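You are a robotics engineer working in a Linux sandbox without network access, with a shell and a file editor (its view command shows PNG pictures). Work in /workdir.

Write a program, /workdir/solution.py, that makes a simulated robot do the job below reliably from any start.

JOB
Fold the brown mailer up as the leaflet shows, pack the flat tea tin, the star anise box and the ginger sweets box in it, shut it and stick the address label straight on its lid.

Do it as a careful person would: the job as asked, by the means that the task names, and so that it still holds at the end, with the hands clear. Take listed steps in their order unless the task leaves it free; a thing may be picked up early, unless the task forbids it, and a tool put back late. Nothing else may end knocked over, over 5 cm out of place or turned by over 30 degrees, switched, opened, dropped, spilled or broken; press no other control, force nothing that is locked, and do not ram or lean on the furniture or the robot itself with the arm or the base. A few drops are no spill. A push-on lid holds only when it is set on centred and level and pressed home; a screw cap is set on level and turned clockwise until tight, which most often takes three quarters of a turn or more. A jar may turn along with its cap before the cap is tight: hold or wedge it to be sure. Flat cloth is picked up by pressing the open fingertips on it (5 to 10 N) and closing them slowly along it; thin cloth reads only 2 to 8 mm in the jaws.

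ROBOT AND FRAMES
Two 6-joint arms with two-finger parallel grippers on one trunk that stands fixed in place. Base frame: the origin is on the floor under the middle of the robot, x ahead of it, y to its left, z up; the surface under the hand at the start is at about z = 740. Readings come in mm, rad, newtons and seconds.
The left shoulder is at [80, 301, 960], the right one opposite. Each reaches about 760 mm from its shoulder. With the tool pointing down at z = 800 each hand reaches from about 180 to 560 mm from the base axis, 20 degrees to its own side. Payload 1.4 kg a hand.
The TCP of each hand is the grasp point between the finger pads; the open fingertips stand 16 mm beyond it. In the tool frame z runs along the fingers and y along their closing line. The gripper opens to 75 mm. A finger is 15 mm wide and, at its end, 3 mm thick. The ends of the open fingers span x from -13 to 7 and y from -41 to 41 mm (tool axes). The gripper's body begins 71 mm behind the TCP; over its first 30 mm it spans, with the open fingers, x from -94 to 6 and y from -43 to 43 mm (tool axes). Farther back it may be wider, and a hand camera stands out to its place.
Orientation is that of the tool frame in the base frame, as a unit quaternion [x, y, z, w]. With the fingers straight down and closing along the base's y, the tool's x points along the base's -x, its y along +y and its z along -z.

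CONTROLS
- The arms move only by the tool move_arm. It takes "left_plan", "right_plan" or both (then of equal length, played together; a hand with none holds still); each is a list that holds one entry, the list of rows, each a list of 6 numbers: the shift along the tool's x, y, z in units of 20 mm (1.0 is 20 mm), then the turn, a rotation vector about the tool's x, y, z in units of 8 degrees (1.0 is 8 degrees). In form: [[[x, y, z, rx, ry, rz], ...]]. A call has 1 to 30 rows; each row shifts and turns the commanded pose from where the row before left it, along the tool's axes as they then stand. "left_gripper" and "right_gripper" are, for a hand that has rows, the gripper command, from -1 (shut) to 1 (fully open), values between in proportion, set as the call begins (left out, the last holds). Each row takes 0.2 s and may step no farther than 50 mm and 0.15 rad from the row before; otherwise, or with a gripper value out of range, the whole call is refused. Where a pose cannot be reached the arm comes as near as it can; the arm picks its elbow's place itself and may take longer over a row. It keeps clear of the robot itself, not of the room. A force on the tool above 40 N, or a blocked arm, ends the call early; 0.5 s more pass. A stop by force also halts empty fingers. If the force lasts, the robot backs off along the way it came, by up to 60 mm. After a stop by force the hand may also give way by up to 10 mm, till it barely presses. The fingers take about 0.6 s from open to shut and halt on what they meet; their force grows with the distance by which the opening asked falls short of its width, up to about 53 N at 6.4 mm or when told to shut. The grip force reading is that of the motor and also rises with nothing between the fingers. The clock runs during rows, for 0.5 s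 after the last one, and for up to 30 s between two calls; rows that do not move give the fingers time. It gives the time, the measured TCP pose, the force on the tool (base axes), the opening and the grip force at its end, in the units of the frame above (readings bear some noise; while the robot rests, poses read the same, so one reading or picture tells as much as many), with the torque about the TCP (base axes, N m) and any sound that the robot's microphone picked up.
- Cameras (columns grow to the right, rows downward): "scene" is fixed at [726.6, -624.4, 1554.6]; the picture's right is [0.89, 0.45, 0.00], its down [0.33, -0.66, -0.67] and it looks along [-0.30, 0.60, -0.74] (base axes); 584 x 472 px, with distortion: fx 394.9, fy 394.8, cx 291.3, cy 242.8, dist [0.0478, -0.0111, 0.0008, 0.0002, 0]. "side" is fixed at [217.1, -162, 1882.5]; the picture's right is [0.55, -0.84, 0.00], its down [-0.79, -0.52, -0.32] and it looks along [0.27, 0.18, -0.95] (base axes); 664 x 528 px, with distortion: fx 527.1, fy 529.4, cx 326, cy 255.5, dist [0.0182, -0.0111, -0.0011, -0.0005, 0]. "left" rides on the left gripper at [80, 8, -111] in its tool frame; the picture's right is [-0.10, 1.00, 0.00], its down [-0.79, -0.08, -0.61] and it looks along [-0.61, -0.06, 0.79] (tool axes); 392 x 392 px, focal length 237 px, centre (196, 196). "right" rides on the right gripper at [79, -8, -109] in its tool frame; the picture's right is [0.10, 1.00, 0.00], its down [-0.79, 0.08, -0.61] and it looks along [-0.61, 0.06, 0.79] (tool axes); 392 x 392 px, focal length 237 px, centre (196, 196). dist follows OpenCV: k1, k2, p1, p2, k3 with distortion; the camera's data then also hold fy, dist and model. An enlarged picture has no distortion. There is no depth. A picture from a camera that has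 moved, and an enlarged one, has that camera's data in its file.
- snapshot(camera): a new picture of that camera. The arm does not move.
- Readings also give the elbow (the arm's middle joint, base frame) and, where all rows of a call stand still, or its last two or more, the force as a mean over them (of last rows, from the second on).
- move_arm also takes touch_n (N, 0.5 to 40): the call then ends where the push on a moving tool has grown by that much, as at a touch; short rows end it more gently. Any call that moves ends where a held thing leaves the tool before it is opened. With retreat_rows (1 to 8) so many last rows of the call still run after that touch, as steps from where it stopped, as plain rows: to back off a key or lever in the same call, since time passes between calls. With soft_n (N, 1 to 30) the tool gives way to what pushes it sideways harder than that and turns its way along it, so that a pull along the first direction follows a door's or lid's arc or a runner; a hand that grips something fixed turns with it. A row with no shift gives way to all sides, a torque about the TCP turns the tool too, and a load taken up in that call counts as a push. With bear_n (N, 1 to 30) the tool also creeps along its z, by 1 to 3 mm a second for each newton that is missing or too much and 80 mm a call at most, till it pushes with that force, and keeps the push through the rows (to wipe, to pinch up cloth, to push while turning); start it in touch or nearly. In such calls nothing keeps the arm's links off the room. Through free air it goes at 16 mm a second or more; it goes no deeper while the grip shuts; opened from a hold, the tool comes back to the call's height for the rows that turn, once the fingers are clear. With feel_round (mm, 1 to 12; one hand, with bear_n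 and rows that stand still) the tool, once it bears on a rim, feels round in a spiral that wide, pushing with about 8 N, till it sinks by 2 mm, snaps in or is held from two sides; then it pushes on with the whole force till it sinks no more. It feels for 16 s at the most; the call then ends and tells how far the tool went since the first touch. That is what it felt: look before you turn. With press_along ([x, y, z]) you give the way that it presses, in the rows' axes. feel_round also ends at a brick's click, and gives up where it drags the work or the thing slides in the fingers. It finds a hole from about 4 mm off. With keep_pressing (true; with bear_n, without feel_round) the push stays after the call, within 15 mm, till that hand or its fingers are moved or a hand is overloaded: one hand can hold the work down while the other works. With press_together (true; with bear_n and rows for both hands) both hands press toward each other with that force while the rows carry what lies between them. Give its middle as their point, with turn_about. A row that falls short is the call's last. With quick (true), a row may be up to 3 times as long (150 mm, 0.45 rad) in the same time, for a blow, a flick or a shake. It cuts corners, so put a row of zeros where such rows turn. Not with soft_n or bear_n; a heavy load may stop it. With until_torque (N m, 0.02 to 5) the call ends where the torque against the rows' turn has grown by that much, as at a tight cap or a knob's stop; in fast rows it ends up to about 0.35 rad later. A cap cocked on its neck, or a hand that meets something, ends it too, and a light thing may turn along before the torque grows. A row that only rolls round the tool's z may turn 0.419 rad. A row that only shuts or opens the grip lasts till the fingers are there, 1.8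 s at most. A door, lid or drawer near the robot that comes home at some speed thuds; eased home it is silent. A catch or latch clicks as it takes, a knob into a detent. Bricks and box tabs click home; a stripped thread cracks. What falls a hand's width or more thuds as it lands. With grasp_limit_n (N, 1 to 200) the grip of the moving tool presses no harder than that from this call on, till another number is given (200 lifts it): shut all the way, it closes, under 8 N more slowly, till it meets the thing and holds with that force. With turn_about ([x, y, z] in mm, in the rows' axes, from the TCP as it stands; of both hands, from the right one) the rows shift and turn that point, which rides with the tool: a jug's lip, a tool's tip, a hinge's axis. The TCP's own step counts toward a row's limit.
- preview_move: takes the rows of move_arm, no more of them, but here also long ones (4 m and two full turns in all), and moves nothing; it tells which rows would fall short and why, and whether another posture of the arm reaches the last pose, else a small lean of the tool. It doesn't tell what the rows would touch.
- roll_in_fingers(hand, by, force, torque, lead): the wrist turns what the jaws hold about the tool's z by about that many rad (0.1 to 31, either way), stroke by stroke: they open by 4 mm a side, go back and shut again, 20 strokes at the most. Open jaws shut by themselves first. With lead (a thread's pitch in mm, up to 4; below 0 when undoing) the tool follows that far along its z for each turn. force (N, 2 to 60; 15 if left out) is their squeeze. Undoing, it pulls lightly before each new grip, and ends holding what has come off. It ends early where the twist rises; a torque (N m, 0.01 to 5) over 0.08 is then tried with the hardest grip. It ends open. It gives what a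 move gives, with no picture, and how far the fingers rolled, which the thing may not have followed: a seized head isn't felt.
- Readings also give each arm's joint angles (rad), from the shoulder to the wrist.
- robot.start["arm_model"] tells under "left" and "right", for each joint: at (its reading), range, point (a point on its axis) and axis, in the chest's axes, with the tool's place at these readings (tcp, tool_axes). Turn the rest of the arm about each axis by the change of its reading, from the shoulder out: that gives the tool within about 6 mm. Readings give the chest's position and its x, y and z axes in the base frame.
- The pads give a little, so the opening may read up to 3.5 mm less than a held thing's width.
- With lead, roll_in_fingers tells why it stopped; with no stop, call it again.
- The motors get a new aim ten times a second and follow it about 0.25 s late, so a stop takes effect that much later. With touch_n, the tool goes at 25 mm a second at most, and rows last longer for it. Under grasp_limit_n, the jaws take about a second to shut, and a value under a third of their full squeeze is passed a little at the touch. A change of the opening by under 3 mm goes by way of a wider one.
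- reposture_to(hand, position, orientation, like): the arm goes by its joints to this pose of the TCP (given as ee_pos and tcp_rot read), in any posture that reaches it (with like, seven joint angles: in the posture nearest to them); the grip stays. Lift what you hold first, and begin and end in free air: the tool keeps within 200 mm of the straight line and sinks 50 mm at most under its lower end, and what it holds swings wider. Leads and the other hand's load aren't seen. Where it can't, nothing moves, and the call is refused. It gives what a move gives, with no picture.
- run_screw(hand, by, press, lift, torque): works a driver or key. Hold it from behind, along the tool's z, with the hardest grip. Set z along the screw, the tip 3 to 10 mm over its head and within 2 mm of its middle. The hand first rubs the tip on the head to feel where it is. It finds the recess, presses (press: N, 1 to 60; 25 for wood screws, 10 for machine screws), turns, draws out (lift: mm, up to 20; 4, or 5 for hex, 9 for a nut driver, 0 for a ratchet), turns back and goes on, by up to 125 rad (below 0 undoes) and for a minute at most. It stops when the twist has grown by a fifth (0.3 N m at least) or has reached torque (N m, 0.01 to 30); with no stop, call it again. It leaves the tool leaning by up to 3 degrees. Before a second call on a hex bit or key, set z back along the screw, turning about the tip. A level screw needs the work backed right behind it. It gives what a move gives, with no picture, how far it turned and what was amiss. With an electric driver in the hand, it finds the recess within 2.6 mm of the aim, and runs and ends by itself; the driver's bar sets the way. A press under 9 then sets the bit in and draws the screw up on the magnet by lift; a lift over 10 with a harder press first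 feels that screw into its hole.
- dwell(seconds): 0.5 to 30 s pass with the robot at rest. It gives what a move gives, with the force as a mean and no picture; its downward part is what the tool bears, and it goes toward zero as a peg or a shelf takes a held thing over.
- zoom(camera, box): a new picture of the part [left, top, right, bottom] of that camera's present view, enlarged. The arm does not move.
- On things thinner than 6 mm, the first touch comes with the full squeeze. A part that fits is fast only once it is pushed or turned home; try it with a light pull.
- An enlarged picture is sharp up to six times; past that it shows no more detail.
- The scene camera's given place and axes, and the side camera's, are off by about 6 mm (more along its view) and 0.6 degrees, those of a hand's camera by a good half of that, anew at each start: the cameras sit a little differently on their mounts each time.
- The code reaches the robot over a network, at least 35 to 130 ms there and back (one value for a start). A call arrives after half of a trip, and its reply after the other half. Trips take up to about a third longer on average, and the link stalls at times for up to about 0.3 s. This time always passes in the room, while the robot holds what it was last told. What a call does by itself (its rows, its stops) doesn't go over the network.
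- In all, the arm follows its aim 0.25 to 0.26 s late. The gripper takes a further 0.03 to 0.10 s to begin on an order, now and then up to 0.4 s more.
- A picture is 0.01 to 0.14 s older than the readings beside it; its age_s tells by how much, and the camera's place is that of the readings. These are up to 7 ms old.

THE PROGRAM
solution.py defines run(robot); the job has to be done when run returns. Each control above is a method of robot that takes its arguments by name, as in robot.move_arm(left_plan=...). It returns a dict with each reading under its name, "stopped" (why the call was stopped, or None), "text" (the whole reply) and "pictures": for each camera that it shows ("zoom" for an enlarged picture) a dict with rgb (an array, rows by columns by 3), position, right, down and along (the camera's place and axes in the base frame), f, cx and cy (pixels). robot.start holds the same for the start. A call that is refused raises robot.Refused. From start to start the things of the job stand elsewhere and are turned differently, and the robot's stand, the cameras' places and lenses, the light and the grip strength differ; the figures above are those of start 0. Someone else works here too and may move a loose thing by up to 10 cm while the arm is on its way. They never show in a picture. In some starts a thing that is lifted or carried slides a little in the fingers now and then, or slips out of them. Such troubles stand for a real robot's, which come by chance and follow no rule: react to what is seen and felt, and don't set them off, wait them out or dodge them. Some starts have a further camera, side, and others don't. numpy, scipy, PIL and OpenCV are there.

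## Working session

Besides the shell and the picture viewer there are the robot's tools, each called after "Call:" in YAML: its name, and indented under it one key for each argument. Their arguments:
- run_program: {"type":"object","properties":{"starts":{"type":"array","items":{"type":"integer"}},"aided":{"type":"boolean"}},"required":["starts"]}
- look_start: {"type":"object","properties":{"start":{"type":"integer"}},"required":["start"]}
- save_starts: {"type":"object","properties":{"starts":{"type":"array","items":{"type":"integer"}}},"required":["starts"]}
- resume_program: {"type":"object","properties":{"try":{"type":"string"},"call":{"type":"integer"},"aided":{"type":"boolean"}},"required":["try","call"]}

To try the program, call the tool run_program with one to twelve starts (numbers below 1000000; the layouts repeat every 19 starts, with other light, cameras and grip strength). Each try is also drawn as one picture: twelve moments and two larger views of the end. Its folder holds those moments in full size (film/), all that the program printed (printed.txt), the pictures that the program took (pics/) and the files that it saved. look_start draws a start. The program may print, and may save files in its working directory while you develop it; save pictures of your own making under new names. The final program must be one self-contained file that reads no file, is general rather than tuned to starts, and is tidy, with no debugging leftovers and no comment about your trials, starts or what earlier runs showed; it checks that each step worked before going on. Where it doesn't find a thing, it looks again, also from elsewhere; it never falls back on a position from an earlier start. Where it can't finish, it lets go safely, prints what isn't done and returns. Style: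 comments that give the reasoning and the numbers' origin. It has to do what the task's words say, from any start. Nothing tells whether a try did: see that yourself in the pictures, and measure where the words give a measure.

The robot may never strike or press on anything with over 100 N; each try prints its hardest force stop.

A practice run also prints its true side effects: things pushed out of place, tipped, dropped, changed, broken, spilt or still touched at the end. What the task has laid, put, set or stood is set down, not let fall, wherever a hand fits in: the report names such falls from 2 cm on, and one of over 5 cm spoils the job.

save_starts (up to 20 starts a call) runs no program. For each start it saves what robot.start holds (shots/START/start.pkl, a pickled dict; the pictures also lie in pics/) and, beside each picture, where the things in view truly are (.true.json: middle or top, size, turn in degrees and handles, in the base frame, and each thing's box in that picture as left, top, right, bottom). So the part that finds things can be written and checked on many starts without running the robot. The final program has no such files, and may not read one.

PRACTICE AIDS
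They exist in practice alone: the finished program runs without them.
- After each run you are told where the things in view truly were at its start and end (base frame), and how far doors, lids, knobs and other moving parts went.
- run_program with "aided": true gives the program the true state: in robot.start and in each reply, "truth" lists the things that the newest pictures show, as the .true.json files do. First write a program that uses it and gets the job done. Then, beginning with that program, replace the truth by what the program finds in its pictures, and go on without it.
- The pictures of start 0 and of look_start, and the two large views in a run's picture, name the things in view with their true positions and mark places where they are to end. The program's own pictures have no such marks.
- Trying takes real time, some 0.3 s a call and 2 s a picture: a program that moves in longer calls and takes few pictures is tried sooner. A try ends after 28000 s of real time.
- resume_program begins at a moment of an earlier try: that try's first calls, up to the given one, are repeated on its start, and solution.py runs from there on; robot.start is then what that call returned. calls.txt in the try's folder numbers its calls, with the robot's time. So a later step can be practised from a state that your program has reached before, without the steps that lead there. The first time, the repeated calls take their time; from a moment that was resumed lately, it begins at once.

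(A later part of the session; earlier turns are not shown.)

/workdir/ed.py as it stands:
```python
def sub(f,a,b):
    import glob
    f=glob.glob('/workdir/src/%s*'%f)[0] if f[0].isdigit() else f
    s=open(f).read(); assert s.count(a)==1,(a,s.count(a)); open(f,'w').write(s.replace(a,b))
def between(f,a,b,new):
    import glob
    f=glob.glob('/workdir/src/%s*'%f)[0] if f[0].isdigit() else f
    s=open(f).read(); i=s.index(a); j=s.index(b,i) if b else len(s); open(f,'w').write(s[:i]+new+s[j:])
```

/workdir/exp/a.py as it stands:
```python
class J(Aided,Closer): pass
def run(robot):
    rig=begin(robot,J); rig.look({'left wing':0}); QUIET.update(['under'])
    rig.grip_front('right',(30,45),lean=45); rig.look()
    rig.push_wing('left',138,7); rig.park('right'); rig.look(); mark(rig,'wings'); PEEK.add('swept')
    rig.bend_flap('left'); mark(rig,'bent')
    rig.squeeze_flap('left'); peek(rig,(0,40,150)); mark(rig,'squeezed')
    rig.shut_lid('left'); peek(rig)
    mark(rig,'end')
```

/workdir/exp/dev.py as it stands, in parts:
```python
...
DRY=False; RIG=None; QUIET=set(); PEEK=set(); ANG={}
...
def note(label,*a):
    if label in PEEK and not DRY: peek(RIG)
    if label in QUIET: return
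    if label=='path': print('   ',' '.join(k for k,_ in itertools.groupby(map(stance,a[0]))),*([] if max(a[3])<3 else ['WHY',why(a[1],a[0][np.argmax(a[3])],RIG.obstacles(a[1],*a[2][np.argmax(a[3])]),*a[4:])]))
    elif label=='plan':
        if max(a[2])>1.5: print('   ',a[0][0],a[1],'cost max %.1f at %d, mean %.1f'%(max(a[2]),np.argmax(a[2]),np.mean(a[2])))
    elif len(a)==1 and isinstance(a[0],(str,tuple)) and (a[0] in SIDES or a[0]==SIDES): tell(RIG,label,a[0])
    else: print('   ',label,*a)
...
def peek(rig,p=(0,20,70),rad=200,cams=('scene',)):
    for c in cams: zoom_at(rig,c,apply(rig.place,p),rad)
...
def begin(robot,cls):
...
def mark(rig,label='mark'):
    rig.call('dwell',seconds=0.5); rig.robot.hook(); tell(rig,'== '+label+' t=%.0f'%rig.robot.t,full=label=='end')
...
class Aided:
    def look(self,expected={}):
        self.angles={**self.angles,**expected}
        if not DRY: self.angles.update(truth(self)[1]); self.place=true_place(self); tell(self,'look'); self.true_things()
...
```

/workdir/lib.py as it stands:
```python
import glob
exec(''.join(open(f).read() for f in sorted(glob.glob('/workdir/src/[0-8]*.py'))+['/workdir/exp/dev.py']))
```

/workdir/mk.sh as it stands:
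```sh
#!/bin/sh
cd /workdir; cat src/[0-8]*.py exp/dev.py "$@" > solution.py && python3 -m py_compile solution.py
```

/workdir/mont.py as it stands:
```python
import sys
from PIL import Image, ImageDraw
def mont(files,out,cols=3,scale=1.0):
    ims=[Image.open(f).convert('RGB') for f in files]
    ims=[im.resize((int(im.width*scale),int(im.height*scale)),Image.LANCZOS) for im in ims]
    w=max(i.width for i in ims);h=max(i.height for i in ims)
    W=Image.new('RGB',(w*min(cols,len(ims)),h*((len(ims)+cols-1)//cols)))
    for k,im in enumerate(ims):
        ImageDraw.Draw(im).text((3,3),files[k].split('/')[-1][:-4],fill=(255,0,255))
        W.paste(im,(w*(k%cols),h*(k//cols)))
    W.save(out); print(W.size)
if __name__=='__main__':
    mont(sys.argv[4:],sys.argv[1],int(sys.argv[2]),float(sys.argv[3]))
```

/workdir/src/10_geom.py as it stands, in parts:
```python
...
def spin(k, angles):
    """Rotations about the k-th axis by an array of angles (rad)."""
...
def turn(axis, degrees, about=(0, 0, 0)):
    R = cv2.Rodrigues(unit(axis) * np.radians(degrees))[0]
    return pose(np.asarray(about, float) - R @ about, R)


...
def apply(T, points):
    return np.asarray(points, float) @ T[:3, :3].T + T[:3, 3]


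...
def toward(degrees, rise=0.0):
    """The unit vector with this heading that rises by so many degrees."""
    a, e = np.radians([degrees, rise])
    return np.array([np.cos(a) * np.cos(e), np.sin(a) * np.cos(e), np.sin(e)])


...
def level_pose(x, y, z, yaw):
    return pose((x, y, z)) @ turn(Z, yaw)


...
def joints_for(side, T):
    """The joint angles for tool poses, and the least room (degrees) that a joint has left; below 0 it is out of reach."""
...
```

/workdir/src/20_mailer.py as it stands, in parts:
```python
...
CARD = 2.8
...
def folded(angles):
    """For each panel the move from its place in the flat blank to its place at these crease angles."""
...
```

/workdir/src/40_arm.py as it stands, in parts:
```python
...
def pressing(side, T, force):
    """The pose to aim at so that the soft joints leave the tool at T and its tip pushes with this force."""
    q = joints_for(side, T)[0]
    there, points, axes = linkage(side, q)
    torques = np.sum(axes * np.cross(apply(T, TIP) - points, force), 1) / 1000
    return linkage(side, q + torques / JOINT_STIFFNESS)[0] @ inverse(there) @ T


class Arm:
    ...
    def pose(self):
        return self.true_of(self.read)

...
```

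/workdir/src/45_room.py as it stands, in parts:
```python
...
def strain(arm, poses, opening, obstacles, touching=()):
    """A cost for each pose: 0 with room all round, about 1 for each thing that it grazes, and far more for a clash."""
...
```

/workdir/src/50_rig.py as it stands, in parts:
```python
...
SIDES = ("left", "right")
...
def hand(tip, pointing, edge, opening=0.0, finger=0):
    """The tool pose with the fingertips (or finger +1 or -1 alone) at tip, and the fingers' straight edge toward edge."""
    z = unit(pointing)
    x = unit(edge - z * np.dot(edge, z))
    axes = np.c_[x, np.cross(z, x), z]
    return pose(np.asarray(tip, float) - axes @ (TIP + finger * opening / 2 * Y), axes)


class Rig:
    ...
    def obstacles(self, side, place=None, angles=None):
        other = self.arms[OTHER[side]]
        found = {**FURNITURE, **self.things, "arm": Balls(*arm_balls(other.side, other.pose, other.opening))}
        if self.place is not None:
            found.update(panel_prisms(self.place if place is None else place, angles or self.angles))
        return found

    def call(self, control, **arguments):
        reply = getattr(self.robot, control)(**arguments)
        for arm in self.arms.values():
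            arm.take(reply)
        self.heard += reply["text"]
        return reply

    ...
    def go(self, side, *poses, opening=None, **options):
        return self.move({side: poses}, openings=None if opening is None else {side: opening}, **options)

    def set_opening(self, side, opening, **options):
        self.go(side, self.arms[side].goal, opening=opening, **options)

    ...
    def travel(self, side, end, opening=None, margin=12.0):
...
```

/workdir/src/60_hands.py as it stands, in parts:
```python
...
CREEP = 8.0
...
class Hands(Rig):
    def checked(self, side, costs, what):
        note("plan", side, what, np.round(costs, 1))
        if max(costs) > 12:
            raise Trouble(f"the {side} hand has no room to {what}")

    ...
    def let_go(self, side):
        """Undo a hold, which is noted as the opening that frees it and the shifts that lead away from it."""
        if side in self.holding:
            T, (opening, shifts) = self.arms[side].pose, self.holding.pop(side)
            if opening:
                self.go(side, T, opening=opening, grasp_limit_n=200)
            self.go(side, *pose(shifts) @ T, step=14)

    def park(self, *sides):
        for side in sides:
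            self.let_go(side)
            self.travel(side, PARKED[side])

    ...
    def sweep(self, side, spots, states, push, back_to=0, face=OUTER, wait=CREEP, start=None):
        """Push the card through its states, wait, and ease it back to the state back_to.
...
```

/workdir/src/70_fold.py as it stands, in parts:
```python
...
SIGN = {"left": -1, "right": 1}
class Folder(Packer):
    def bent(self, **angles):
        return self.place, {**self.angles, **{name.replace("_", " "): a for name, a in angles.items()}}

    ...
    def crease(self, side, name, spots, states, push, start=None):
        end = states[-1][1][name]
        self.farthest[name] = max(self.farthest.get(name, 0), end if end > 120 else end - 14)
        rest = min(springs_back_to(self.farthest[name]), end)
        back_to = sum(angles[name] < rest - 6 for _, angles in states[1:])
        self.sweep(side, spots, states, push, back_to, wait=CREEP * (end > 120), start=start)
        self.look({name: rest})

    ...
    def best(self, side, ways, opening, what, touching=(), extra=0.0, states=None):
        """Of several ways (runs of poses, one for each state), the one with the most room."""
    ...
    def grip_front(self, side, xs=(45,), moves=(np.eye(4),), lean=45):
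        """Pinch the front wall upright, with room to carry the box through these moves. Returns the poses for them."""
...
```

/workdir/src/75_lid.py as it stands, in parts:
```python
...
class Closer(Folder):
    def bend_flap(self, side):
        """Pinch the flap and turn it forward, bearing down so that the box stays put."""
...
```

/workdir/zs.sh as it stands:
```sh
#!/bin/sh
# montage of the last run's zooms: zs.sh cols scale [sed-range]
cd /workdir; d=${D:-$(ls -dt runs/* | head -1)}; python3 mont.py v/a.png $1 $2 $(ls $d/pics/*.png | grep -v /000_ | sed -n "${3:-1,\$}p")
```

```bash
cd /workdir && cat > /tmp/s.py <<'E'
exec(open('lib.py').read())
for P in [(400,100,-86),(400,40,-90),(440,100,-90),(370,100,-90),(400,100,-110),(400,100,-70)]:
  pl=level_pose(P[0],P[1],740,P[2]); print(P)
  for lean in(0,20,30,40,50):
    for flip in(1,-1):
      r=[joints_for('left',pl@folded(dict(back=89,lid=3,flap=a))['flap']@hand((0,y,1.4),toward(-90+lean),flip*X))[1] for a,y in[(0,312),(0,275),(40,275),(60,275),(70,275),(80,275),(90,275),(100,275)]]
      if min(r[1:4])>-5: print('  ',lean,flip,np.round(r))
E
python3 /tmp/s.py
```

```text
(400, 100, -86)
   0 1 [ -3.   3.  -1.   5.  11.  12. -22. -48.]
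   20 1 [ 10.  10.  10.  15.  15.   3. -25. -45.]
   20 -1 [  6.  16.  52.  31.  24.  11. -17. -39.]
   30 1 [ 12.  12.  13.  18.  16.   1. -23. -41.]
   30 -1 [ 15.  24.  46.  26.  18.   5. -21. -42.]
   40 1 [ 14.  14.  16.  20.  19.   2. -18. -35.]
   40 -1 [ 23.  31.  41.  22.  15.   1. -24. -43.]
   50 1 [ 15.  16.  18.  21.  23.   4. -13. -28.]
   50 -1 [ 31.  39.  38.  21.  14.  -1. -24. -41.]
(400, 40, -90)
   0 1 [-13.  -1.  -4.   2.   9.  18. -14. -39.]
   20 1 [  5.   5.   6.  13.  17.   8. -17. -36.]
   20 -1 [ -3.  11.  60.  40.  32.  16.  -9. -30.]
   30 1 [  7.   7.  10.  15.  19.   6. -16. -33.]
   30 -1 [ 12.  22.  53.  34.  27.  10. -13. -32.]
   40 1 [  8.   8.  12.  17.  21.   6. -13. -28.]
   40 -1 [ 23.  31.  48.  29.  23.   6. -16. -33.]
   50 1 [  8.   8.  13.  18.  22.   7.  -8. -22.]
   50 -1 [ 33.  41.  44.  27.  22.   4. -16. -32.]
(440, 100, -90)
   0 1 [-20.  -3.   7.  12.  16.  13. -16. -38.]
   20 1 [  5.  14.  15.  19.  22.   8. -15. -34.]
   20 -1 [-16.   4.  51.  36.  29.  12. -12. -32.]
   30 1 [ 12.  18.  18.  21.  24.   8. -13. -30.]
   30 -1 [  1.  13.  48.  32.  25.   9. -15. -34.]
   40 1 [ 19.  20.  21.  23.  25.  10.  -8. -24.]
   40 -1 [ 11.  20.  45.  30.  23.   7. -16. -33.]
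   50 1 [ 22.  22.  23.  24.  26.  13.  -3. -18.]
   50 -1 [ 18.  27.  43.  30.  24.   6. -15. -31.]
(370, 100, -90)
   0 1 [  1.   5.   1.   6.  12.   9. -30. -56.]
   0 -1 [ -9.   3.  58.  41.  32.  23. -13. -41.]
   20 1 [ 12.  12.  12.  16.  10.  -1. -32. -54.]
   20 -1 [  9.  18.  46.  25.  17.   7. -24. -47.]
   30 1 [ 16.  16.  16.  17.  11.  -2. -29. -49.]
   30 -1 [ 16.  25.  41.  20.  12.   1. -29. -50.]
   40 1 [ 18.  18.  19.  20.  14.  -1. -24. -41.]
   40 -1 [ 23.  31.  37.  17.  10.  -3. -32. -51.]
   50 1 [ 20.  20.  22.  24.  20.   2. -17. -33.]
   50 -1 [ 29.  37.  34.  16.   9.  -5. -31. -50.]
(400, 100, -110)
   0 1 [ -9.   2.  24.  25.  17.   5. -24. -46.]
   0 -1 [-20.  -2.  44.  32.  24.  10. -18. -40.]
   20 1 [ -3.   7.  33.  31.  23.   8. -17. -38.]
   20 -1 [ -8.   4.  36.  26.  17.   5. -24. -45.]
   30 1 [ -1.   8.  37.  35.  28.  12. -12. -32.]
   30 -1 [ -6.   5.  31.  26.  17.   5. -24. -45.]
   40 1 [ -1.   7.  40.  36.  34.  17.  -7. -27.]
   40 -1 [ -6.   5.  26.  27.  20.   7. -21. -42.]
   50 1 [ -3.   5.  30.  25.  23.  22.  -2. -23.]
   50 -1 [ -8.   2.  19.  21.  23.  11. -17. -39.]
(400, 100, -70)
   20 -1 [ 13.  22.  57.  40.  33.  20. -11. -35.]
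   30 -1 [ 25.  34.  48.  31.  25.  12. -15. -37.]
   40 1 [ -5.  -5.   2.  10.  13.  -3. -25. -42.]
   40 -1 [ 37.  45.  40.  24.  19.   5. -20. -39.]
   50 -1 [ 49.  49.  34.  19.  14.  -1. -23. -40.]
```

```bash
cd /workdir && python3 - <<'E'
from ed import *
between('75','    def bend_flap','    def squeeze_flap','''    def bend_flap(self, side):
        """Pinch the flap and turn it forward, bearing down so that the box stays put.

        The wrist follows for 60 degrees only; from there the upper finger pushes on alone.
        """
        s, rest = SIGN[side], self.angles.get("flap", 0)
        stages = [(rest, 312, 0), *((a, 280, 0) for a in np.linspace(rest, 60, 5)), *((a, 280, 20) for a in (65, 85, 105, 125, 60))]
        states = [self.bent(flap=a) for a, _, _ in stages]
        choices = [(x, lean, flip) for x in (0, 20) for lean in (20, 30, 40) for flip in (1, -1)]
        ways = [[self.place @ folded(angles)["flap"] @ pose((s * x, y, 0)) @ turn(X, min(60 - a, 0))
                 @ hand((0, 0, max(off, CARD / 2)), toward(-90 - s * lean), flip * X)
                 for (_, angles), (a, y, off) in zip(states, stages)] for x, lean, flip in choices]
        way = self.best(side, ways, 30, "bend the flap", ["flap"], [c[0] / 40 for c in choices], states)
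        self.travel(side, way[0], opening=40)
        self.go(side, way[1], step=12)
        self.set_opening(side, 0)
        self.go(side, *(pressing(side, T, -6 * Z) for T in way[1:6]), step=8, swing=5)
        note("swept", side)
        self.go(side, *(pressing(side, T, -8 * Z) for T in way[6:10]), opening=40, step=8)
        note("swept", side)
        self.go(side, way[10], way[10] @ pose(-40 * Z))
        self.look({"flap": 58})

''')
E
./mk.sh exp/a.py && python3 dry.py 40:5 367 2>&1 | tail -19
```

```text
    94/60/-180
    -90/43/-15 -94/32/-15
    -80/60/-172 -58/55/-146 -43/46/-127 -34/35/-114 -29/23/-104
    -79/70/-172 -38/59/-128 -24/43/-110 -19/27/-101 -24/43/-110 -33/55/-122
    l squeeze the flap cost max 2.0 at 14, mean 0.2
    -120/78/-15
dry ok: 59 calls, 128 s, cpu 6
```

```bash
cd /workdir && ls -dt runs/* | head -3 && tail -9 solution.py
```

```text
runs/040_start5
runs/039_start5
runs/038_start5
class J(Aided,Closer): pass
def run(robot):
    rig=begin(robot,J); rig.look({'left wing':0}); QUIET.update(['under'])
    rig.grip_front('right',(30,45),lean=45); rig.look()
    rig.push_wing('left',138,7); rig.park('right'); rig.look(); mark(rig,'wings'); PEEK.add('swept')
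    rig.bend_flap('left'); mark(rig,'bent')
    rig.squeeze_flap('left'); peek(rig,(0,40,150)); mark(rig,'squeezed')
    rig.shut_lid('left'); peek(rig)
    mark(rig,'end')
```

Call:
resume_program:
  try: "040_start5"
  call: 367
  aided: true

```text
start 5: the program ran to its end; ended at 1101 s after 66 calls; force stops 0; side effects: parcel flap is still touched; picture: runs/041_start5/film.png
truly, at the start (base frame, mm): brown mailer middle [351.0, 77.0, 741.0], turned -101.0 degrees; flat tea tin middle [357.0, 367.0, 748.0], turned 117.0 degrees; brown mailer inside top [355.0, 76.0, 743.0], turned -101.0 degrees; star anise box middle [500.0, 462.0, 748.0], turned 99.0 degrees; ginger sweets box middle [573.0, 297.0, 748.0], turned -51.0 degrees; address label middle [387.0, -320.0, 815.0], turned -79.0 degrees; brown mailer right front ear middle [238.0, -20.0, 741.0], turned to -0.0 degrees (shut 90.0, open 0.0); brown mailer left inner wall middle [390.0, 276.0, 741.0], turned to 0.0 degrees (shut 90.0, open 0.0); brown mailer right outer wall middle [327.0, -49.0, 741.0], turned to -0.0 degrees (shut 90.0, open 0.0); brown mailer right wall top middle [319.0, -86.0, 741.0], turned to 0.0 degrees (shut 90.0, open 0.0); brown mailer left wall top middle [383.0, 239.0, 741.0], turned to 0.0 degrees (shut 90.0, open 0.0); brown mailer front wall middle [259.0, 94.0, 741.0], turned to 0.0 degrees (shut 90.0, open 0.0); brown mailer right inner wall middle [312.0, -123.0, 741.0], turned to 0.0 degrees (shut 90.0, open 0.0); brown mailer left outer wall middle [375.0, 202.0, 741.0], turned to -0.0 degrees (shut 90.0, open 0.0); brown mailer left front ear middle [283.0, 208.0, 741.0], turned to -0.0 degrees (shut 90.0, open 0.0); brown mailer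 right back ear middle [419.0, -55.0, 741.0], turned to 0.0 degrees (shut 90.0, open 0.0)
truly, at the end (base frame, mm): brown mailer middle [341.0, 118.0, 746.0], turned 76.0 degrees; flat tea tin middle [368.0, 167.0, 771.0], turned -103.0 degrees; brown mailer inside top [337.0, 119.0, 748.0], turned 76.0 degrees; star anise box middle [354.0, 89.0, 754.0], turned -103.0 degrees; ginger sweets box middle [347.0, 139.0, 757.0], turned 77.0 degrees; address label middle [387.0, -320.0, 815.0], turned -79.0 degrees; brown mailer tuck flap middle [391.0, 100.0, 861.0], turned to -87.9 degrees (shut 90.0, open 0.0); brown mailer lid middle [339.0, 115.0, 823.0], turned to 81.4 degrees (shut 90.0, open 0.0); brown mailer front wall middle [398.0, 102.0, 780.0], turned to 89.5 degrees (shut 90.0, open 0.0); brown mailer right wall top middle [361.0, 202.0, 820.0], turned to 81.1 degrees (shut 90.0, open 0.0); brown mailer left wall top middle [318.0, 27.0, 811.0], turned to 80.2 degrees (shut 90.0, open 0.0); brown mailer right lid wing middle [362.0, 195.0, 801.0], turned to 89.0 degrees (shut 90.0, open 0.0); brown mailer left lid wing middle [323.0, 35.0, 793.0], turned to 89.0 degrees (shut 90.0, open 0.0); brown mailer right front ear middle [394.0, 196.0, 784.0], turned to 89.5 degrees (shut 90.0, open 0.0); brown mailer right inner wall middle [361.0, 200.0, 787.0], turned to 98.2 degrees (shut 90.0, open 0.0); brown mailer left inner wall middle [320.0, 33.0, 778.0], turned to 99.1 degrees (shut 90.0, open 0.0)
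truly, parts that move: brown mailer right front ear turns from 90 (shut) to 0 (open) degrees: -0 at the start, -0 to 89.5 on the way, 89.5 at the end; brown mailer left inner wall turns from 90 (shut) to 0 (open) degrees: 0 at the start, 0 to 99.3 on the way, 99.1 at the end; brown mailer right outer wall turns from 90 (shut) to 0 (open) degrees: -0 at the start, -0 to 89.7 on the way, 89.7 at the end; brown mailer right wall top turns from 90 (shut) to 0 (open) degrees: 0 at the start, 0 to 81.1 on the way, 81.1 at the end; brown mailer left wall top turns from 90 (shut) to 0 (open) degrees: 0 at the start, 0 to 80.2 on the way, 80.2 at the end; brown mailer front wall turns from 90 (shut) to 0 (open) degrees: 0 at the start, 0 to 90 on the way, 89.5 at the end; brown mailer right inner wall turns from 90 (shut) to 0 (open) degrees: 0 at the start, 0 to 99.1 on the way, 98.2 at the end; brown mailer left outer wall turns from 90 (shut) to 0 (open) degrees: -0 at the start, -0 to 89.7 on the way, 89.7 at the end
 box 407,101,763 y-87 tilt21 flap=26 lid=41 |l tip -3,37,152 err -3,12,7 F -2,-5,7 op 27.9
#397 flap: box 413,101,768 y-85 tilt27 flap=1 lid=51 |l tip -3,51,156 err -3,19,9 F -3,-2,7 op 2.5
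#398 flap: box 412,101,766 y-86 tilt25 lid=55 |l tip -3,38,153 err -3,17,10 F -0,2,8 op 2.4
#399 flap: box 409,101,761 y-86 tilt19 lid=67 |l tip -3,6,134 err -3,7,9 F 0,-1,5 op 2.4
#400 flap: box 429,100,741 y-87 lid=64 |l tip -1,-10,114 err -1,5,8 F -0,2,4 op 2.2
#402 swept: flap=0 |l tip -1,-10,114 err -1,4,8 F 0,1,3 op 2.2
#403 flap: box 433,98,742 y-87 lid=50 |l tip -1,8,136 err -1,9,10 F -0,-3,2 op 2.2
#404 flap: box 434,98,746 y-87 tilt5 flap=-1 lid=41 |l tip 1,30,152 err 1,15,13 F -3,-4,5 op 2.4
#405 flap: box 443,99,741 y-89 flap=9 lid=45 |l tip -1,0,129 err -1,3,1 F 3,3,-0 op 62.2
#406 flap: box 442,99,741 y-89 |l tip -0,-8,128 err -0,3,2 F 4,6,0 op 75.0
#407 flap: lid=41 |l tip -1,-36,169 err -1,1,-1 F 0,0,-2 op 75.0
#407 look:
#409 == squeezed t=1064:
    -60/78/45
#411 resync: box 393,80,783 y68 tilt27 flap=-92 Lwing=89 lid=77 |l tip -24,12,173 err -1,13,3 F -1,4,4 op 2.0
#414 lid: box 371,70,776 y71 tilt22 flap=-101 lid=89 Rwing=89 |l tip 2,-16,148 err 16,5,12 F -0,3,12 op 2.0
#415 lid: box 371,69,772 y71 tilt19 flap=-102 |l tip 6,-18,146 err 19,7,15 F 3,4,13 op 2.0
#416 lid: box 370,68,769 y71 tilt17 flap=-103 |l tip 11,-21,143 err 24,9,19 F 3,4,14 op 2.0
#417 lid: box 370,67,765 y71 tilt15 flap=-104 |l tip 15,-25,140 err 29,9,22 F 3,1,17 op 2.0
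#418 lid: box 369,67,762 y71 tilt13 |l tip 19,-28,136 err 33,8,25 F 4,0,17 op 2.0
#419 swept: |l tip 19,-28,136 err 33,8,25 F 4,0,17 op 2.0
#420 lid: box 369,66,758 y71 tilt10 flap=-106 |l tip 23,-31,132 err 37,8,28 F 7,0,19 op 2.1
#421 lid: box 358,100,743 y74 tilt1 lid=94 |l tip 9,-42,114 err 23,-1,16 F 5,1,13 op 2.0
#422 lid: box 358,100,741 y74 |l tip 11,-45,110 err 25,-3,20 F -0,1,20 op 2.0
#423 lid: |l tip 11,-47,106 err 25,-4,22 F -1,-1,26 op 2.0
#424 lid: box 359,100,749 y74 tilt7 flap=-116 |l tip 14,-43,104 err 28,-0,28 F -3,-0,28 op 2.0
#425 lid: box 365,98,768 y74 tilt27 flap=-140 |l tip 19,-28,98 err 33,14,29 F -3,3,23 op 2.1
#427 swept: |l tip 19,-28,97 err 36,17,32 F -2,1,27 op 2.0
#429 swept: box 365,97,768 y74 tilt28 |l tip 18,-28,96 err 42,21,36 F -4,0,30 op 2.0
#431 look: box 341,118,746 y76 tilt3 flap=-88 lid=82
#433 == end t=1101: box 341,118,746 y76 tilt3 back=91 flap=-88 front=90 LBear=90 LFear=90 Lliner=99 Lrim=80 Lwall=90 Lwing=89 lid=81 RBear=90 RFear=90 Rliner=98 Rrim=81 Rwall=90 Rwing=89
```

```bash
cd /workdir && ./zs.sh 4 0.6
```

```text
(1400, 570)
```

View /workdir/v/a.png

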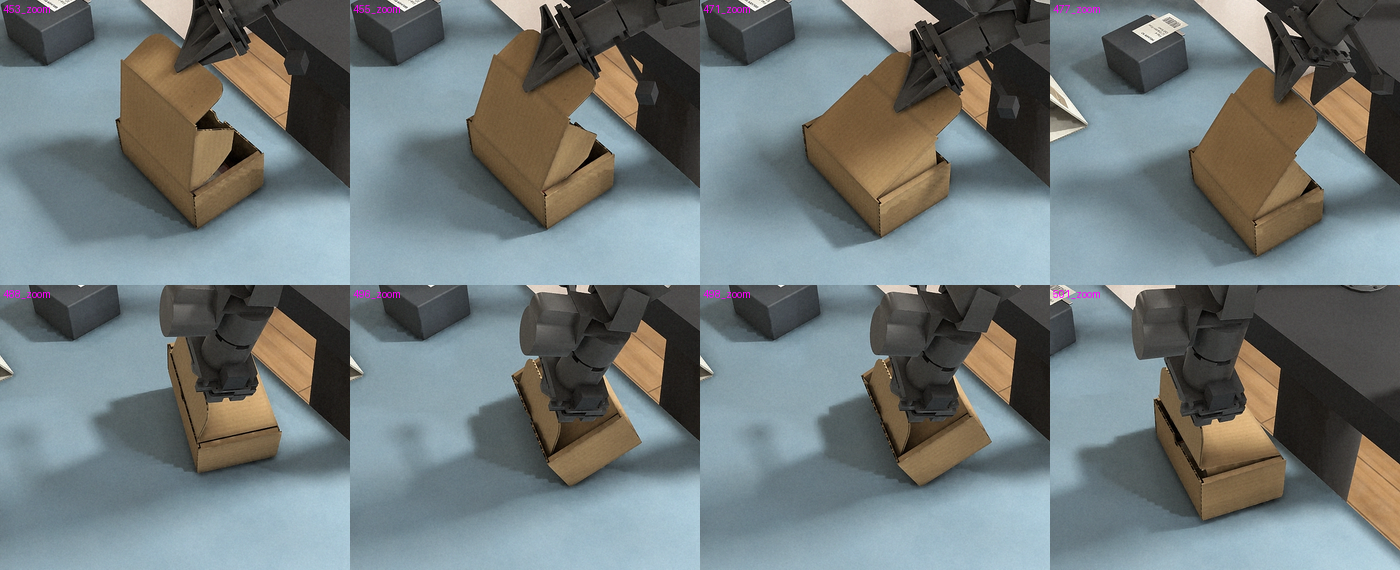

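```bash
cd /workdir && head -26 runs/041_start5/printed.txt
```

```text
#367 look: box 400,100,741 y-86
    94/60/-180
#370 look: box 400,101,742 y-86
    -90/43/-15 -94/32/-15
#373 swept: box 401,101,741 y-86 Lwing=143 lid=1 |l tip -48,28,133 err -2,-2,-2 F -2,-2,1
#375 look: Lwing=85
#378 look: lid=3
#379 == wings t=1002:
    -76/70/-169 -45/63/-135 -30/52/-117 -22/39/-107 -19/25/-100
#385 swept: box 402,101,745 y-87 tilt3 flap=57 lid=9 |l tip -1,20,199 err 3,8,15 F -1,-1,8 op 2.1
#387 swept: box 402,101,743 y-87 tilt2 back=90 flap=39 lid=26 |l tip -2,17,151 err 4,13,27 F -2,-5,10 op 40.7
#388 look: box 402,101,741 y-87 flap=29 lid=17
#389 == bent t=1022:
    -48/64/-138 -37/58/-126 -24/41/-109 -19/26/-100 -24/41/-109 -33/54/-120
    l squeeze the flap cost max 2.0 at 14, mean 0.2
#391 flap: flap=26 lid=14 |l tip -4,1,176 err 0,5,1 F 2,3,2 op 58.2
#392 flap: |l tip -5,7,162 err -0,7,2 F -3,-3,1 op 58.2
#393 flap: box 403,101,750 y-87 tilt8 flap=33 lid=19 |l tip -4,24,156 err 0,14,10 F -2,-3,11 op 58.2
#394 flap: box 406,101,760 y-87 tilt19 flap=38 lid=26 Rwing=85 |l tip -3,42,153 err 1,21,14 F -5,-3,13 op 58.5
#395 flap: box 407,101,762 y-87 tilt21 flap=30 Lwing=88 lid=38 Rwing=88 |l tip -3,37,152 err -3,17,9 F -2,2,10 op 38.6
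#396 flap: box 407,101,763 y-87 tilt21 flap=26 lid=41 |l tip -3,37,152 err -3,12,7 F -2,-5,7 op 27.9
#397 flap: box 413,101,768 y-85 tilt27 flap=1 lid=51 |l tip -3,51,156 err -3,19,9 F -3,-2,7 op 2.5
#398 flap: box 412,101,766 y-86 tilt25 lid=55 |l tip -3,38,153 err -3,17,10 F -0,2,8 op 2.4
#399 flap: box 409,101,761 y-86 tilt19 lid=67 |l tip -3,6,134 err -3,7,9 F 0,-1,5 op 2.4
#400 flap: box 429,100,741 y-87 lid=64 |l tip -1,-10,114 err -1,5,8 F -0,2,4 op 2.2
#402 swept: flap=0 |l tip -1,-10,114 err -1,4,8 F 0,1,3 op 2.2
```

```bash
cd /workdir && cat > src/75_lid.py <<'E'


# ---------------------------------------------------------------- shutting the lid

class Closer(Folder):
    def grip_lid(self, side):
        """Pinch the upright lid from one side, reaching across the wing so that its crease is clamped too."""
        s, lid = SIGN[side], self.place @ folded(self.angles)["lid"]
        choices = [(dip, flip) for dip in (15, 22, 30) for flip in (1, -1)]
        grasps = [lid @ hand((s * 62, 190, CARD / 2), toward(-90 - s * (90 - dip)), flip * Y) for dip, flip in choices]
        before, T = self.best(side, [(T @ pose(-95 * Z), T) for T in grasps], 30, "grip the lid", ("lid", side + " wing"))
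        self.travel(side, before, opening=40)
        self.go(side, T, step=16)
        self.set_opening(side, 0)
        self.go(side, pressing(side, T, -6 * Z), step=5)
        self.holding[side] = 30, [(before - T)[:3, 3]]

    def push_flap(self, side):
        states = [self.bent()] + [self.bent(flap=a, lid=self.angles["lid"] + 5 * np.cos(np.radians(a)))
                                  for a in np.linspace(self.angles.get("flap", 0) + 10, 135, 11)]
        self.sweep(side, [(SIGN[side] * 20, 295)], states, (6, 7), back_to=5, wait=0)
        self.look({"flap": 62})

    def squeeze_flap(self, side):
        s, lid = SIGN[side], self.place @ folded(self.angles)["lid"]
        # Each stage: the flap's angle, the opening, and where the inner fingertip is against the lid.
        stages = [(max(a, self.angles["flap"]), 60, 50 * np.sin(np.radians(a)) + 3, 243 + 50 * np.cos(np.radians(a)))
                  for a in (self.angles["flap"] - 14, 80, 100, 120, 135)]
        stages += [(140, 38, 36, 208), (150, 28, 26, 208), (172, 0, 4, 208)]
        choices = [(x, lean, flip) for x in (20, 35) for lean in (20, 30, 40, 50) for flip in (1, -1)]
        ways = [[lid @ hand((s * x, y, out - opening / 2), toward(-90 - s * lean), flip * X) for _, opening, out, y in stages]
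                for x, lean, flip in choices]
        way = self.best(side, ways, 60, "squeeze the flap", ("flap", "lid"), [((c[1] - 30) / 20) ** 2 for c in choices],
                        [self.bent(flap=stage[0]) for stage in stages])
        self.travel(side, way[0], opening=60)
        for T in way[1:5]:
            self.go(side, pressing(side, T, -5 * Z), step=8)
            note("flap", side)
        for T, stage in zip(way[5:], stages[5:]):
            self.go(side, T, opening=stage[1], step=6) or self.go(side, T, opening=stage[1])
            note("flap", side)
        self.call("dwell", seconds=20)
        self.holding[side] = 75, [31 * lid[:3, 2], 33 * lid[:3, 2] + 55 * Z]
        self.let_go(side)
        self.look({"flap": 105})

    def push_wing(self, side, end, gives=0.0):
        wing = side + " wing"
        states = [self.bent()] + [self.bent(**{wing: a, "lid": self.angles["lid"] + gives * np.cos(np.radians(a))})
                                  for a in np.linspace(self.angles.get(wing, 0) + 10, end, 11)]
        self.crease(side, wing, [(SIGN[side] * 132, 188)], states, (3.5, 4.5))

    def shut_lid(self, side):
        """Lay the fingers over the lid's top corner and draw it down, bearing toward the hinge so that the box can't tip."""
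        s, turns = SIGN[side], np.linspace(self.angles["lid"], 90, 12)
        states = [self.bent(lid=a) for a in turns]
        lids = [self.place @ folded(angles)["lid"] for _, angles in states]

        def over(lid, a, slope, across):
            dip = max(slope, 0.6 * a)
            ahead = self.place[:3, :3] @ toward(90, -dip)
            corner = apply(lid, (s * 15, 244.5, 0))
            tip = corner + 17 * (ahead if dip < 90 - a else -lid[:3, 1])
            return hand(tip, ahead - s * across * self.place[:3, 0], -Z) @ pose(-6 * X)

        choices = [(slope, across) for slope in (28, 34) for across in (0.3, 0.6, 1.0)]
        way = self.best(side, [[over(lid, a, *c) for lid, a in zip(lids, turns)] for c in choices], 0, "shut the lid",
                        ("lid", "flap"), [c[1] for c in choices], states)
        self.travel(side, pose(20 * Z) @ way[0], opening=0)
        self.go(side, way[0], step=8)
        for k, (T, lid, a) in enumerate(zip(way, lids, turns)):
            self.go(side, pressing(side, T, 3.5 * (k > 0) * lid[:3, 2] - np.interp(a, (15, 60), (9, 0)) * lid[:3, 1]), step=7, swing=4)
            note("lid", side)
            if k in (3, 7):
                note("swept", side)
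        for force in (8, 14):
            self.go(side, pressing(side, way[-1], -force * Z), step=4)
            note("swept", side)
        self.call("dwell", seconds=CREEP)
        self.go(side, way[-1], pose(70 * Z) @ way[-1])
        self.look({"lid": 90})
E
cat > exp/a.py <<'E'
class J(Aided,Closer): pass
def run(robot):
    rig=begin(robot,J); rig.look(); QUIET.update(['under']); PEEK.add('swept')
    rig.grip_lid('right'); rig.look(); rig.push_flap('left'); mark(rig,'pushed')
    if not DRY and ANG['flap']<40: return
    rig.squeeze_flap('left'); peek(rig,(0,40,150)); mark(rig,'squeezed'); PEEK.clear()
    if not DRY and ANG['flap']<85: return
    rig.push_wing('left',136,3); rig.park('right'); rig.look()
    rig.grip_front('left',(30,45),lean=45); rig.look()
    rig.push_wing('right',134,7); rig.park('right','left'); rig.look(); mark(rig,'wings'); PEEK.add('swept')
    if not DRY and min(ANG['left wing'],ANG['right wing'])<70: return
    rig.shut_lid('left'); peek(rig)
    mark(rig,'end')
E
./mk.sh exp/a.py && python3 dry.py 38:5 333 2>&1 | tail -19
```

```text
    90/30/176
    -65/66/-150
    -83/60/-173
    -90/43/-15 -94/32/-15
    -88/60/180
    l hold the front wall cost max 1.9 at 0, mean 1.9
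    94/32/-30
    -17/27/180 -17/29/-180 -18/34/-180 -20/38/-180 -21/42/180 -23/47/-180 -25/51/180
dry ok: 64 calls, 160 s, cpu 9
```

Call:
resume_program:
  try: "038_start5"
  call: 333
  aided: true

```text
start 5: the program ran to its end; ended at 875 s after 10 calls; force stops 0; side effects: parcel lid is still touched; parcel flap is still touched; parcel right dust is still touched; picture: runs/042_start5/film.png
truly, at the start (base frame, mm): brown mailer middle [351.0, 77.0, 741.0], turned -101.0 degrees; flat tea tin middle [357.0, 367.0, 748.0], turned 117.0 degrees; brown mailer inside top [355.0, 76.0, 743.0], turned -101.0 degrees; star anise box middle [500.0, 462.0, 748.0], turned 99.0 degrees; ginger sweets box middle [573.0, 297.0, 748.0], turned -51.0 degrees; address label middle [387.0, -320.0, 815.0], turned -79.0 degrees; brown mailer right front ear middle [238.0, -20.0, 741.0], turned to -0.0 degrees (shut 90.0, open 0.0); brown mailer left inner wall middle [390.0, 276.0, 741.0], turned to 0.0 degrees (shut 90.0, open 0.0); brown mailer right outer wall middle [327.0, -49.0, 741.0], turned to -0.0 degrees (shut 90.0, open 0.0); brown mailer right wall top middle [319.0, -86.0, 741.0], turned to 0.0 degrees (shut 90.0, open 0.0); brown mailer left wall top middle [383.0, 239.0, 741.0], turned to 0.0 degrees (shut 90.0, open 0.0); brown mailer front wall middle [259.0, 94.0, 741.0], turned to 0.0 degrees (shut 90.0, open 0.0); brown mailer right inner wall middle [312.0, -123.0, 741.0], turned to 0.0 degrees (shut 90.0, open 0.0); brown mailer left outer wall middle [375.0, 202.0, 741.0], turned to -0.0 degrees (shut 90.0, open 0.0); brown mailer left front ear middle [283.0, 208.0, 741.0], turned to -0.0 degrees (shut 90.0, open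 0.0); brown mailer right back ear middle [419.0, -55.0, 741.0], turned to 0.0 degrees (shut 90.0, open 0.0)
truly, at the end (base frame, mm): brown mailer middle [388.0, 101.0, 742.0], turned -84.0 degrees; flat tea tin middle [387.0, 102.0, 768.0], turned 95.0 degrees; brown mailer inside top [392.0, 101.0, 743.0], turned -84.0 degrees; star anise box middle [385.0, 131.0, 751.0], turned 96.0 degrees; ginger sweets box middle [390.0, 73.0, 751.0], turned -85.0 degrees; address label middle [387.0, -320.0, 815.0], turned -79.0 degrees; brown mailer right lid wing middle [457.0, -1.0, 868.0], turned to 0.0 degrees (shut 90.0, open 0.0); brown mailer tuck flap middle [431.0, 105.0, 953.0], turned to 24.6 degrees (shut 90.0, open 0.0); brown mailer lid middle [446.0, 106.0, 868.0], turned to 2.6 degrees (shut 90.0, open 0.0); brown mailer right wall top middle [397.0, 11.0, 811.0], turned to 80.2 degrees (shut 90.0, open 0.0); brown mailer right inner wall middle [396.0, 15.0, 778.0], turned to 99.1 degrees (shut 90.0, open 0.0); brown mailer right outer wall middle [397.0, 8.0, 776.0], turned to 89.7 degrees (shut 90.0, open 0.0); brown mailer back wall middle [447.0, 107.0, 776.0], turned to 89.0 degrees (shut 90.0, open 0.0); brown mailer left lid wing middle [436.0, 214.0, 868.0], turned to 0.1 degrees (shut 90.0, open 0.0); brown mailer front wall middle [327.0, 94.0, 776.0], turned to 85.9 degrees (shut 90.0, open 0.0); brown mailer left wall top middle [379.0, 190.0, 811.0], turned to 80.0 degrees (shut 90.0, open 0.0)
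truly, parts that move: brown mailer right front ear turns from 90 (shut) to 0 (open) degrees: -0 at the start, -0 to -0 on the way, -0 at the end; brown mailer left inner wall turns from 90 (shut) to 0 (open) degrees: 0 at the start, 0 to 99.3 on the way, 99.3 at the end; brown mailer right outer wall turns from 90 (shut) to 0 (open) degrees: -0 at the start, -0 to 89.7 on the way, 89.7 at the end; brown mailer right wall top turns from 90 (shut) to 0 (open) degrees: 0 at the start, 0 to 80.2 on the way, 80.2 at the end; brown mailer left wall top turns from 90 (shut) to 0 (open) degrees: 0 at the start, 0 to 80 on the way, 80 at the end; brown mailer front wall turns from 90 (shut) to 0 (open) degrees: 0 at the start, 0 to 85.9 on the way, 85.9 at the end; brown mailer right inner wall turns from 90 (shut) to 0 (open) degrees: 0 at the start, 0 to 99.1 on the way, 99.1 at the end; brown mailer left outer wall turns from 90 (shut) to 0 (open) degrees: -0 at the start, -0 to 89.7 on the way, 89.7 at the end
#333 look: box 409,99,741 y-88
    90/30/176
#337 look: box 410,98,741 y-88
    -65/66/-150
#341 swept: box 407,98,744 y-86 tilt2 flap=34 lid=7 |l tip -16,56,173 err 6,24,21 F -2,-3,21
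#342 look: box 388,101,742 y-84 flap=25 lid=3 Rwing=0
#343 == pushed t=875:
```

```bash
cd /workdir && ./zs.sh 4 0.6
```

```text
(350, 285)
```

View /workdir/v/a.png

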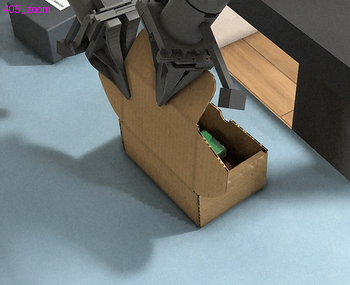

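```bash
cd /workdir && cat > /tmp/s.py <<'E'
exec(open('lib.py').read())
for P in [(410,100,-88),(400,40,-90),(410,100,-100),(410,40,-75),(410,150,-90)]:
 pl=level_pose(P[0],P[1],740,P[2]); print(P)
 for side in SIDES:
  s=SIGN[side]
  for lean in(70,80,90,100):
    for flip in(1,-1):
      r=[joints_for(side,pl@folded(dict(back=89,lid=3,flap=a))['flap']@hand((s*x,280,1.4),toward(-90-s*lean),flip*Y))[1] for a,x in[(0,90),(0,58),(30,58),(60,58),(80,58),(100,58),(120,58),(140,58)]]
      if min(r[:6])>0: print('  ',side,lean,flip,np.round(r))
E
python3 /tmp/s.py
```

```text
(410, 100, -88)
   right 90 -1 [ 13.  17.  19.  16.  10.   4.  -4. -24.]
(400, 40, -90)
(410, 100, -100)
(410, 40, -75)
   right 70 1 [ 10.  18.  18.  17.  17.   1. -22. -38.]
(410, 150, -90)
   right 90 -1 [ 22.  25.  28.  19.  12.   7.  -4. -24.]
```

```bash
cd /workdir && cat > /tmp/s.py <<'E'
exec(open('lib.py').read())
for P in [(410,100,-88),(410,40,-75),(410,100,-70),(410,100,-110),(410,0,-110)]:
 pl=level_pose(P[0],P[1],740,P[2]); print(P)
 for side in SIDES:
  s=SIGN[side]
  for lean in(80,90):
    for flip in(1,-1):
      r=[joints_for(side,pl@folded(dict(back=89,lid=3,flap=a))['flap']@hand((s*x,280,1.4),toward(-90-s*lean),flip*Y)) for a,x in[(0,58),(70,58),(140,58)]]
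      if r[1][1]>0: print('  ',side,lean,flip,*[np.degrees(q).round().astype(int) for q,_ in r])
E
python3 /tmp/s.py
```

```text
(410, 100, -88)
   left 80 1 [  7  46  87  70 -79  64] [  7  34 123 -33 -85  73] [   7   68  100 -159  -82  120]
   left 80 -1 [   5   34   85   73  -80 -104] [  5  17 146 -47 -83 -99] [   5   77  111 -167  -82  -74]
   right 80 1 [  21   42  106  -29   69 -151] [  22   45  115  -63   61 -102] [ 21  56 109 -93  63 -54]
   right 80 -1 [ 23  31 100 -15  67  26] [ 29  30 134 -70  53  76] [  26   67  115 -108   59  128]
   right 90 1 [  21   52  107  -69   71 -178] [  21   52  105  -67   71 -108] [ 21  50 106 -66  71 -38]
   right 90 -1 [ 21  36 108 -54  71   2] [ 25  36 129 -75  67  72] [ 24  58 117 -86  68 142]
(410, 40, -75)
   left 80 1 [ -1  26 134 -39 -71 148] [ -3  34 142 -78 -63 102] [  -2   49  136 -115  -65   56]
   left 80 -1 [ -4  11 128 -21 -68 -28] [-12  19 160 -83 -53 -76] [  -9   67  139 -132  -59 -128]
   left 90 1 [ -2  42 135 -87 -73 178] [ -2  41 134 -84 -73 108] [ -2  38 135 -83 -73  38]
   right 80 1 [ 14  58  63  62  80 -85] [ 14  48 102 -40  81 -88] [  14   72   84 -122   81  -95]
   right 80 -1 [16 48 61 63 80 84] [ 16  31 127 -52  79  88] [  16   77   97 -131   79   95]
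(410, 100, -70)
   left 80 1 [  9  23 136 -27 -75 137] [  8  31 146 -79 -68 100] [   8   51  139 -124  -71   61]
   left 80 -1 [  6   7 130 -12 -73 -36] [ -1  16 165 -85 -60 -78] [   2   70  142 -141  -65 -124]
   left 90 1 [  8  40 140 -90 -78 178] [  8  39 138 -87 -78 108] [  8  37 139 -86 -78  38]
   right 80 1 [ 21  66  47  58  80 -97] [ 21  54  89 -37  79 -92] [  21   75   72 -105   79  -85]
   right 80 -1 [23 58 44 60 79 74] [ 24  37 116 -50  76  85] [  23   79   87 -116   78  103]
   right 90 -1 [ 22  50  82 -42  88   2] [ 22  46 109 -64  88  72] [ 22  65  96 -71  88 142]
(410, 100, -110)
   right 80 1 [  25   31  133  -61   44 -168] [  28   36  137  -80   33 -106] [  27   47  134 -101   36  -44]
   right 80 -1 [ 27  16 127 -39  41  11] [ 42  25 147 -79  18  73] [  36   64  132 -115   27  137]
   right 90 1 [  26   43  132  -84   44 -178] [  25   42  131  -82   45 -108] [ 25  39 131 -81  45 -38]
   right 90 -1 [ 26  23 132 -65  44   2] [ 36  30 145 -85  34  72] [  32   55  136 -101   38  142]
(410, 0, -110)
   left 80 1 [-10  85  14 124 -76  44] [-10  61  63  68 -87   6] [-10  93  35 206 -81 154]
   right 80 1 [   9   26  140  -56   59 -161] [  11   33  146  -84   49 -104] [  10   47  141 -111   53  -49]
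   right 80 -1 [ 12   9 134 -34  57  18] [ 25  19 160 -85  36  74] [  19   66  141 -129   44  134]
   right 90 1 [  10   40  139  -90   60 -178] [   9   39  138  -87   61 -108] [  9  37 139 -86  61 -38]
```

```bash
cd /workdir && cp src/75_lid.py old/75_lid_v2.py && cat > src/75_lid.py <<'E'


# ---------------------------------------------------------------- shutting the lid

class Closer(Folder):
    def push_wing(self, side, end):
        wing = side + " wing"
        states = [self.bent()] + [self.bent(**{wing: a, "lid": self.angles["lid"] + 7 * np.cos(np.radians(a))})
                                  for a in np.linspace(self.angles.get(wing, 0) + 10, end, 11)]
        self.crease(side, wing, [(SIGN[side] * 132, 188)], states, (3.5, 4.5))

    def bend_flap(self, side):
        """Pinch the flap from the side and roll the wrist, bearing down so that the box stays put."""
        s, rest = SIGN[side], self.angles.get("flap", 0)
        stages = [(rest, 95), *((a, 55) for a in np.linspace(rest, 96, 7)), (75, 55), (52, 55), (52, 95)]
        states = [self.bent(flap=a) for a, _ in stages]
        ways = [[self.place @ folded(angles)["flap"] @ hand((s * x, 278, CARD / 2), toward(-90 - s * lean), -Y)
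                 for (_, angles), (_, x) in zip(states, stages)] for lean in range(70, 111, 5)]
        way = self.best(side, ways, 10, "bend the flap", ["flap"], states=states)
        self.travel(side, way[0], opening=40)
        self.go(side, way[1], step=12)
        self.set_opening(side, 0)
        self.go(side, *(pressing(side, T, -5 * Z) for T in way[1:8]), step=8, swing=5)
        note("swept", side)
        self.call("dwell", seconds=CREEP)
        self.go(side, *way[8:10], step=10)
        self.set_opening(side, 30)
        self.go(side, way[10])
        self.look({"flap": 52})

    def tuck(self, side):
        """Catch the flap and the lid as a wedge between the fingertips, lower it into the box and press the lid shut."""
        s, lid, rest = SIGN[side], self.angles["lid"], self.angles["flap"]

        def on_flap(a):
            return np.array([0, 242.8, CARD / 2]) + spin(0, np.radians(a)) @ (0, 46, -CARD / 2)

        # Each stage: the angles of lid and flap, the opening, the hand's tilt off the lid and its outer fingertip.
        catch = [(lid, max(a, rest), 62, 0, on_flap(a) - 62 * Z) for a in (rest - 14, 70, 90, 110, 124)]
        catch += [(lid, 126, opening, tilt, on_flap(126) - spin(0, np.radians(-tilt)) @ Z * opening) for opening, tilt in ((50, 10), (42, 20))]
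        lower = [(a, *catch[-1][1:]) for a in (20, 36, 52, 68)]
        on_lid = catch[-1][4] * (1, 1, 0)
        release = [(a, 110, opening, dip + a - 90, on_lid) for a, opening, dip in ((70, 45, 58), (72, 51, 68), (74, 58, 76), (77, 68, 80))]
        stages = catch + lower + release + [(a, 180 - a, 68, a - 10, on_lid) for a in (84, 90)]
        states = [self.bent(lid=a, flap=b) for a, b, *_ in stages]
        choices = [(lean, flip) for lean in (10, 20, 30, 40) for flip in (1, -1)]
        ways = [[self.place @ folded(angles)["lid"] @ pose(tip) @ turn(X, -tilt) @ hand((0, 0, opening / 2), toward(-90 - s * lean), flip * X)
                 for (_, angles), (_, _, opening, tilt, tip) in zip(states, stages)] for lean, flip in choices]
        way = self.best(side, ways, [stage[2] for stage in stages], "tuck the flap in", ("flap", "lid"), [c[0] / 40 for c in choices], states)
        self.travel(side, way[0], opening=62)
        for k, (T, stage, (_, angles)) in list(enumerate(zip(way, stages, states)))[1:]:
            frame = self.place @ folded(angles)["lid"]
            push = -4 * Z if k < len(catch) else 4 * frame[:3, 2] - np.interp(stage[0], (20, 60), (5, 0)) * frame[:3, 1]
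            aim = pressing(side, T, push)
            self.go(side, aim, opening=stage[2], step=8, swing=5) or self.go(side, aim, opening=stage[2])
            note("swept" if k in (4, 6, 8, 10, 12, 14) else "lid", side)
        for force in (8, 14):
            self.go(side, pressing(side, way[-1], -force * Z), step=4)
            note("lid", side)
        self.call("dwell", seconds=CREEP)
        self.go(side, way[-1], pose(70 * Z) @ way[-1])
        self.look({"lid": 90, "flap": 90})
E
python3 - <<'E'
from ed import *
between('70','        costs = np.array([strain(self.arms[side], ways[:, k]','        self.checked(side, costs[:, best]','''        states, openings = states or ways.shape[1] * [self.bent()], np.broadcast_to(opening, ways.shape[1])
        costs = np.array([strain(self.arms[side], ways[:, k], openings[k], self.obstacles(side, *state), touching)
                          for k, state in enumerate(states)])
        best = np.argmin(costs.max(0) + costs.mean(0) + extra)
        note("path", ways[best], side, states, costs[:, best], openings[np.argmax(costs[:, best])])
''')
E
cat > exp/a.py <<'E'
class J(Aided,Closer): pass
def run(robot):
    rig=begin(robot,J); rig.look(); QUIET.update(['under']); PEEK.add('swept')
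    rig.bend_flap('right'); rig.park('right'); rig.look(); mark(rig,'bent')
    if not DRY and ANG['flap']<40: return
    rig.tuck('left'); peek(rig)
    mark(rig,'end')
E
./mk.sh exp/a.py && python3 dry.py 41:5 379 2>&1 | tail -19
```

```text
    93/10/176 90/9/160 88/8/144 86/6/128 84/4/112 84/1/97 84/-2/81 84/2/102 85/6/124 WHY 84/-2/81 room -4 | flap 4@2,-6 | right wing -1@1,-16
    r bend the flap cost max 10000.0 at 7, mean 910.5
Traceback (most recent call last):
  File "/workdir/dry.py", line 31, in <module>
    t0=time.time(); m=Mock(); run(m); print('dry ok: %d calls, %.0f s, cpu %.0f'%(m.n-n,m.t-t,time.time()-t0))
                              ~~~^^^
  File "<string>", line 1342, in run
  File "<string>", line 1167, in bend_flap
  File "<string>", line 1036, in best
  File "<string>", line 764, in checked
Trouble: the right hand has no room to bend the flap
```

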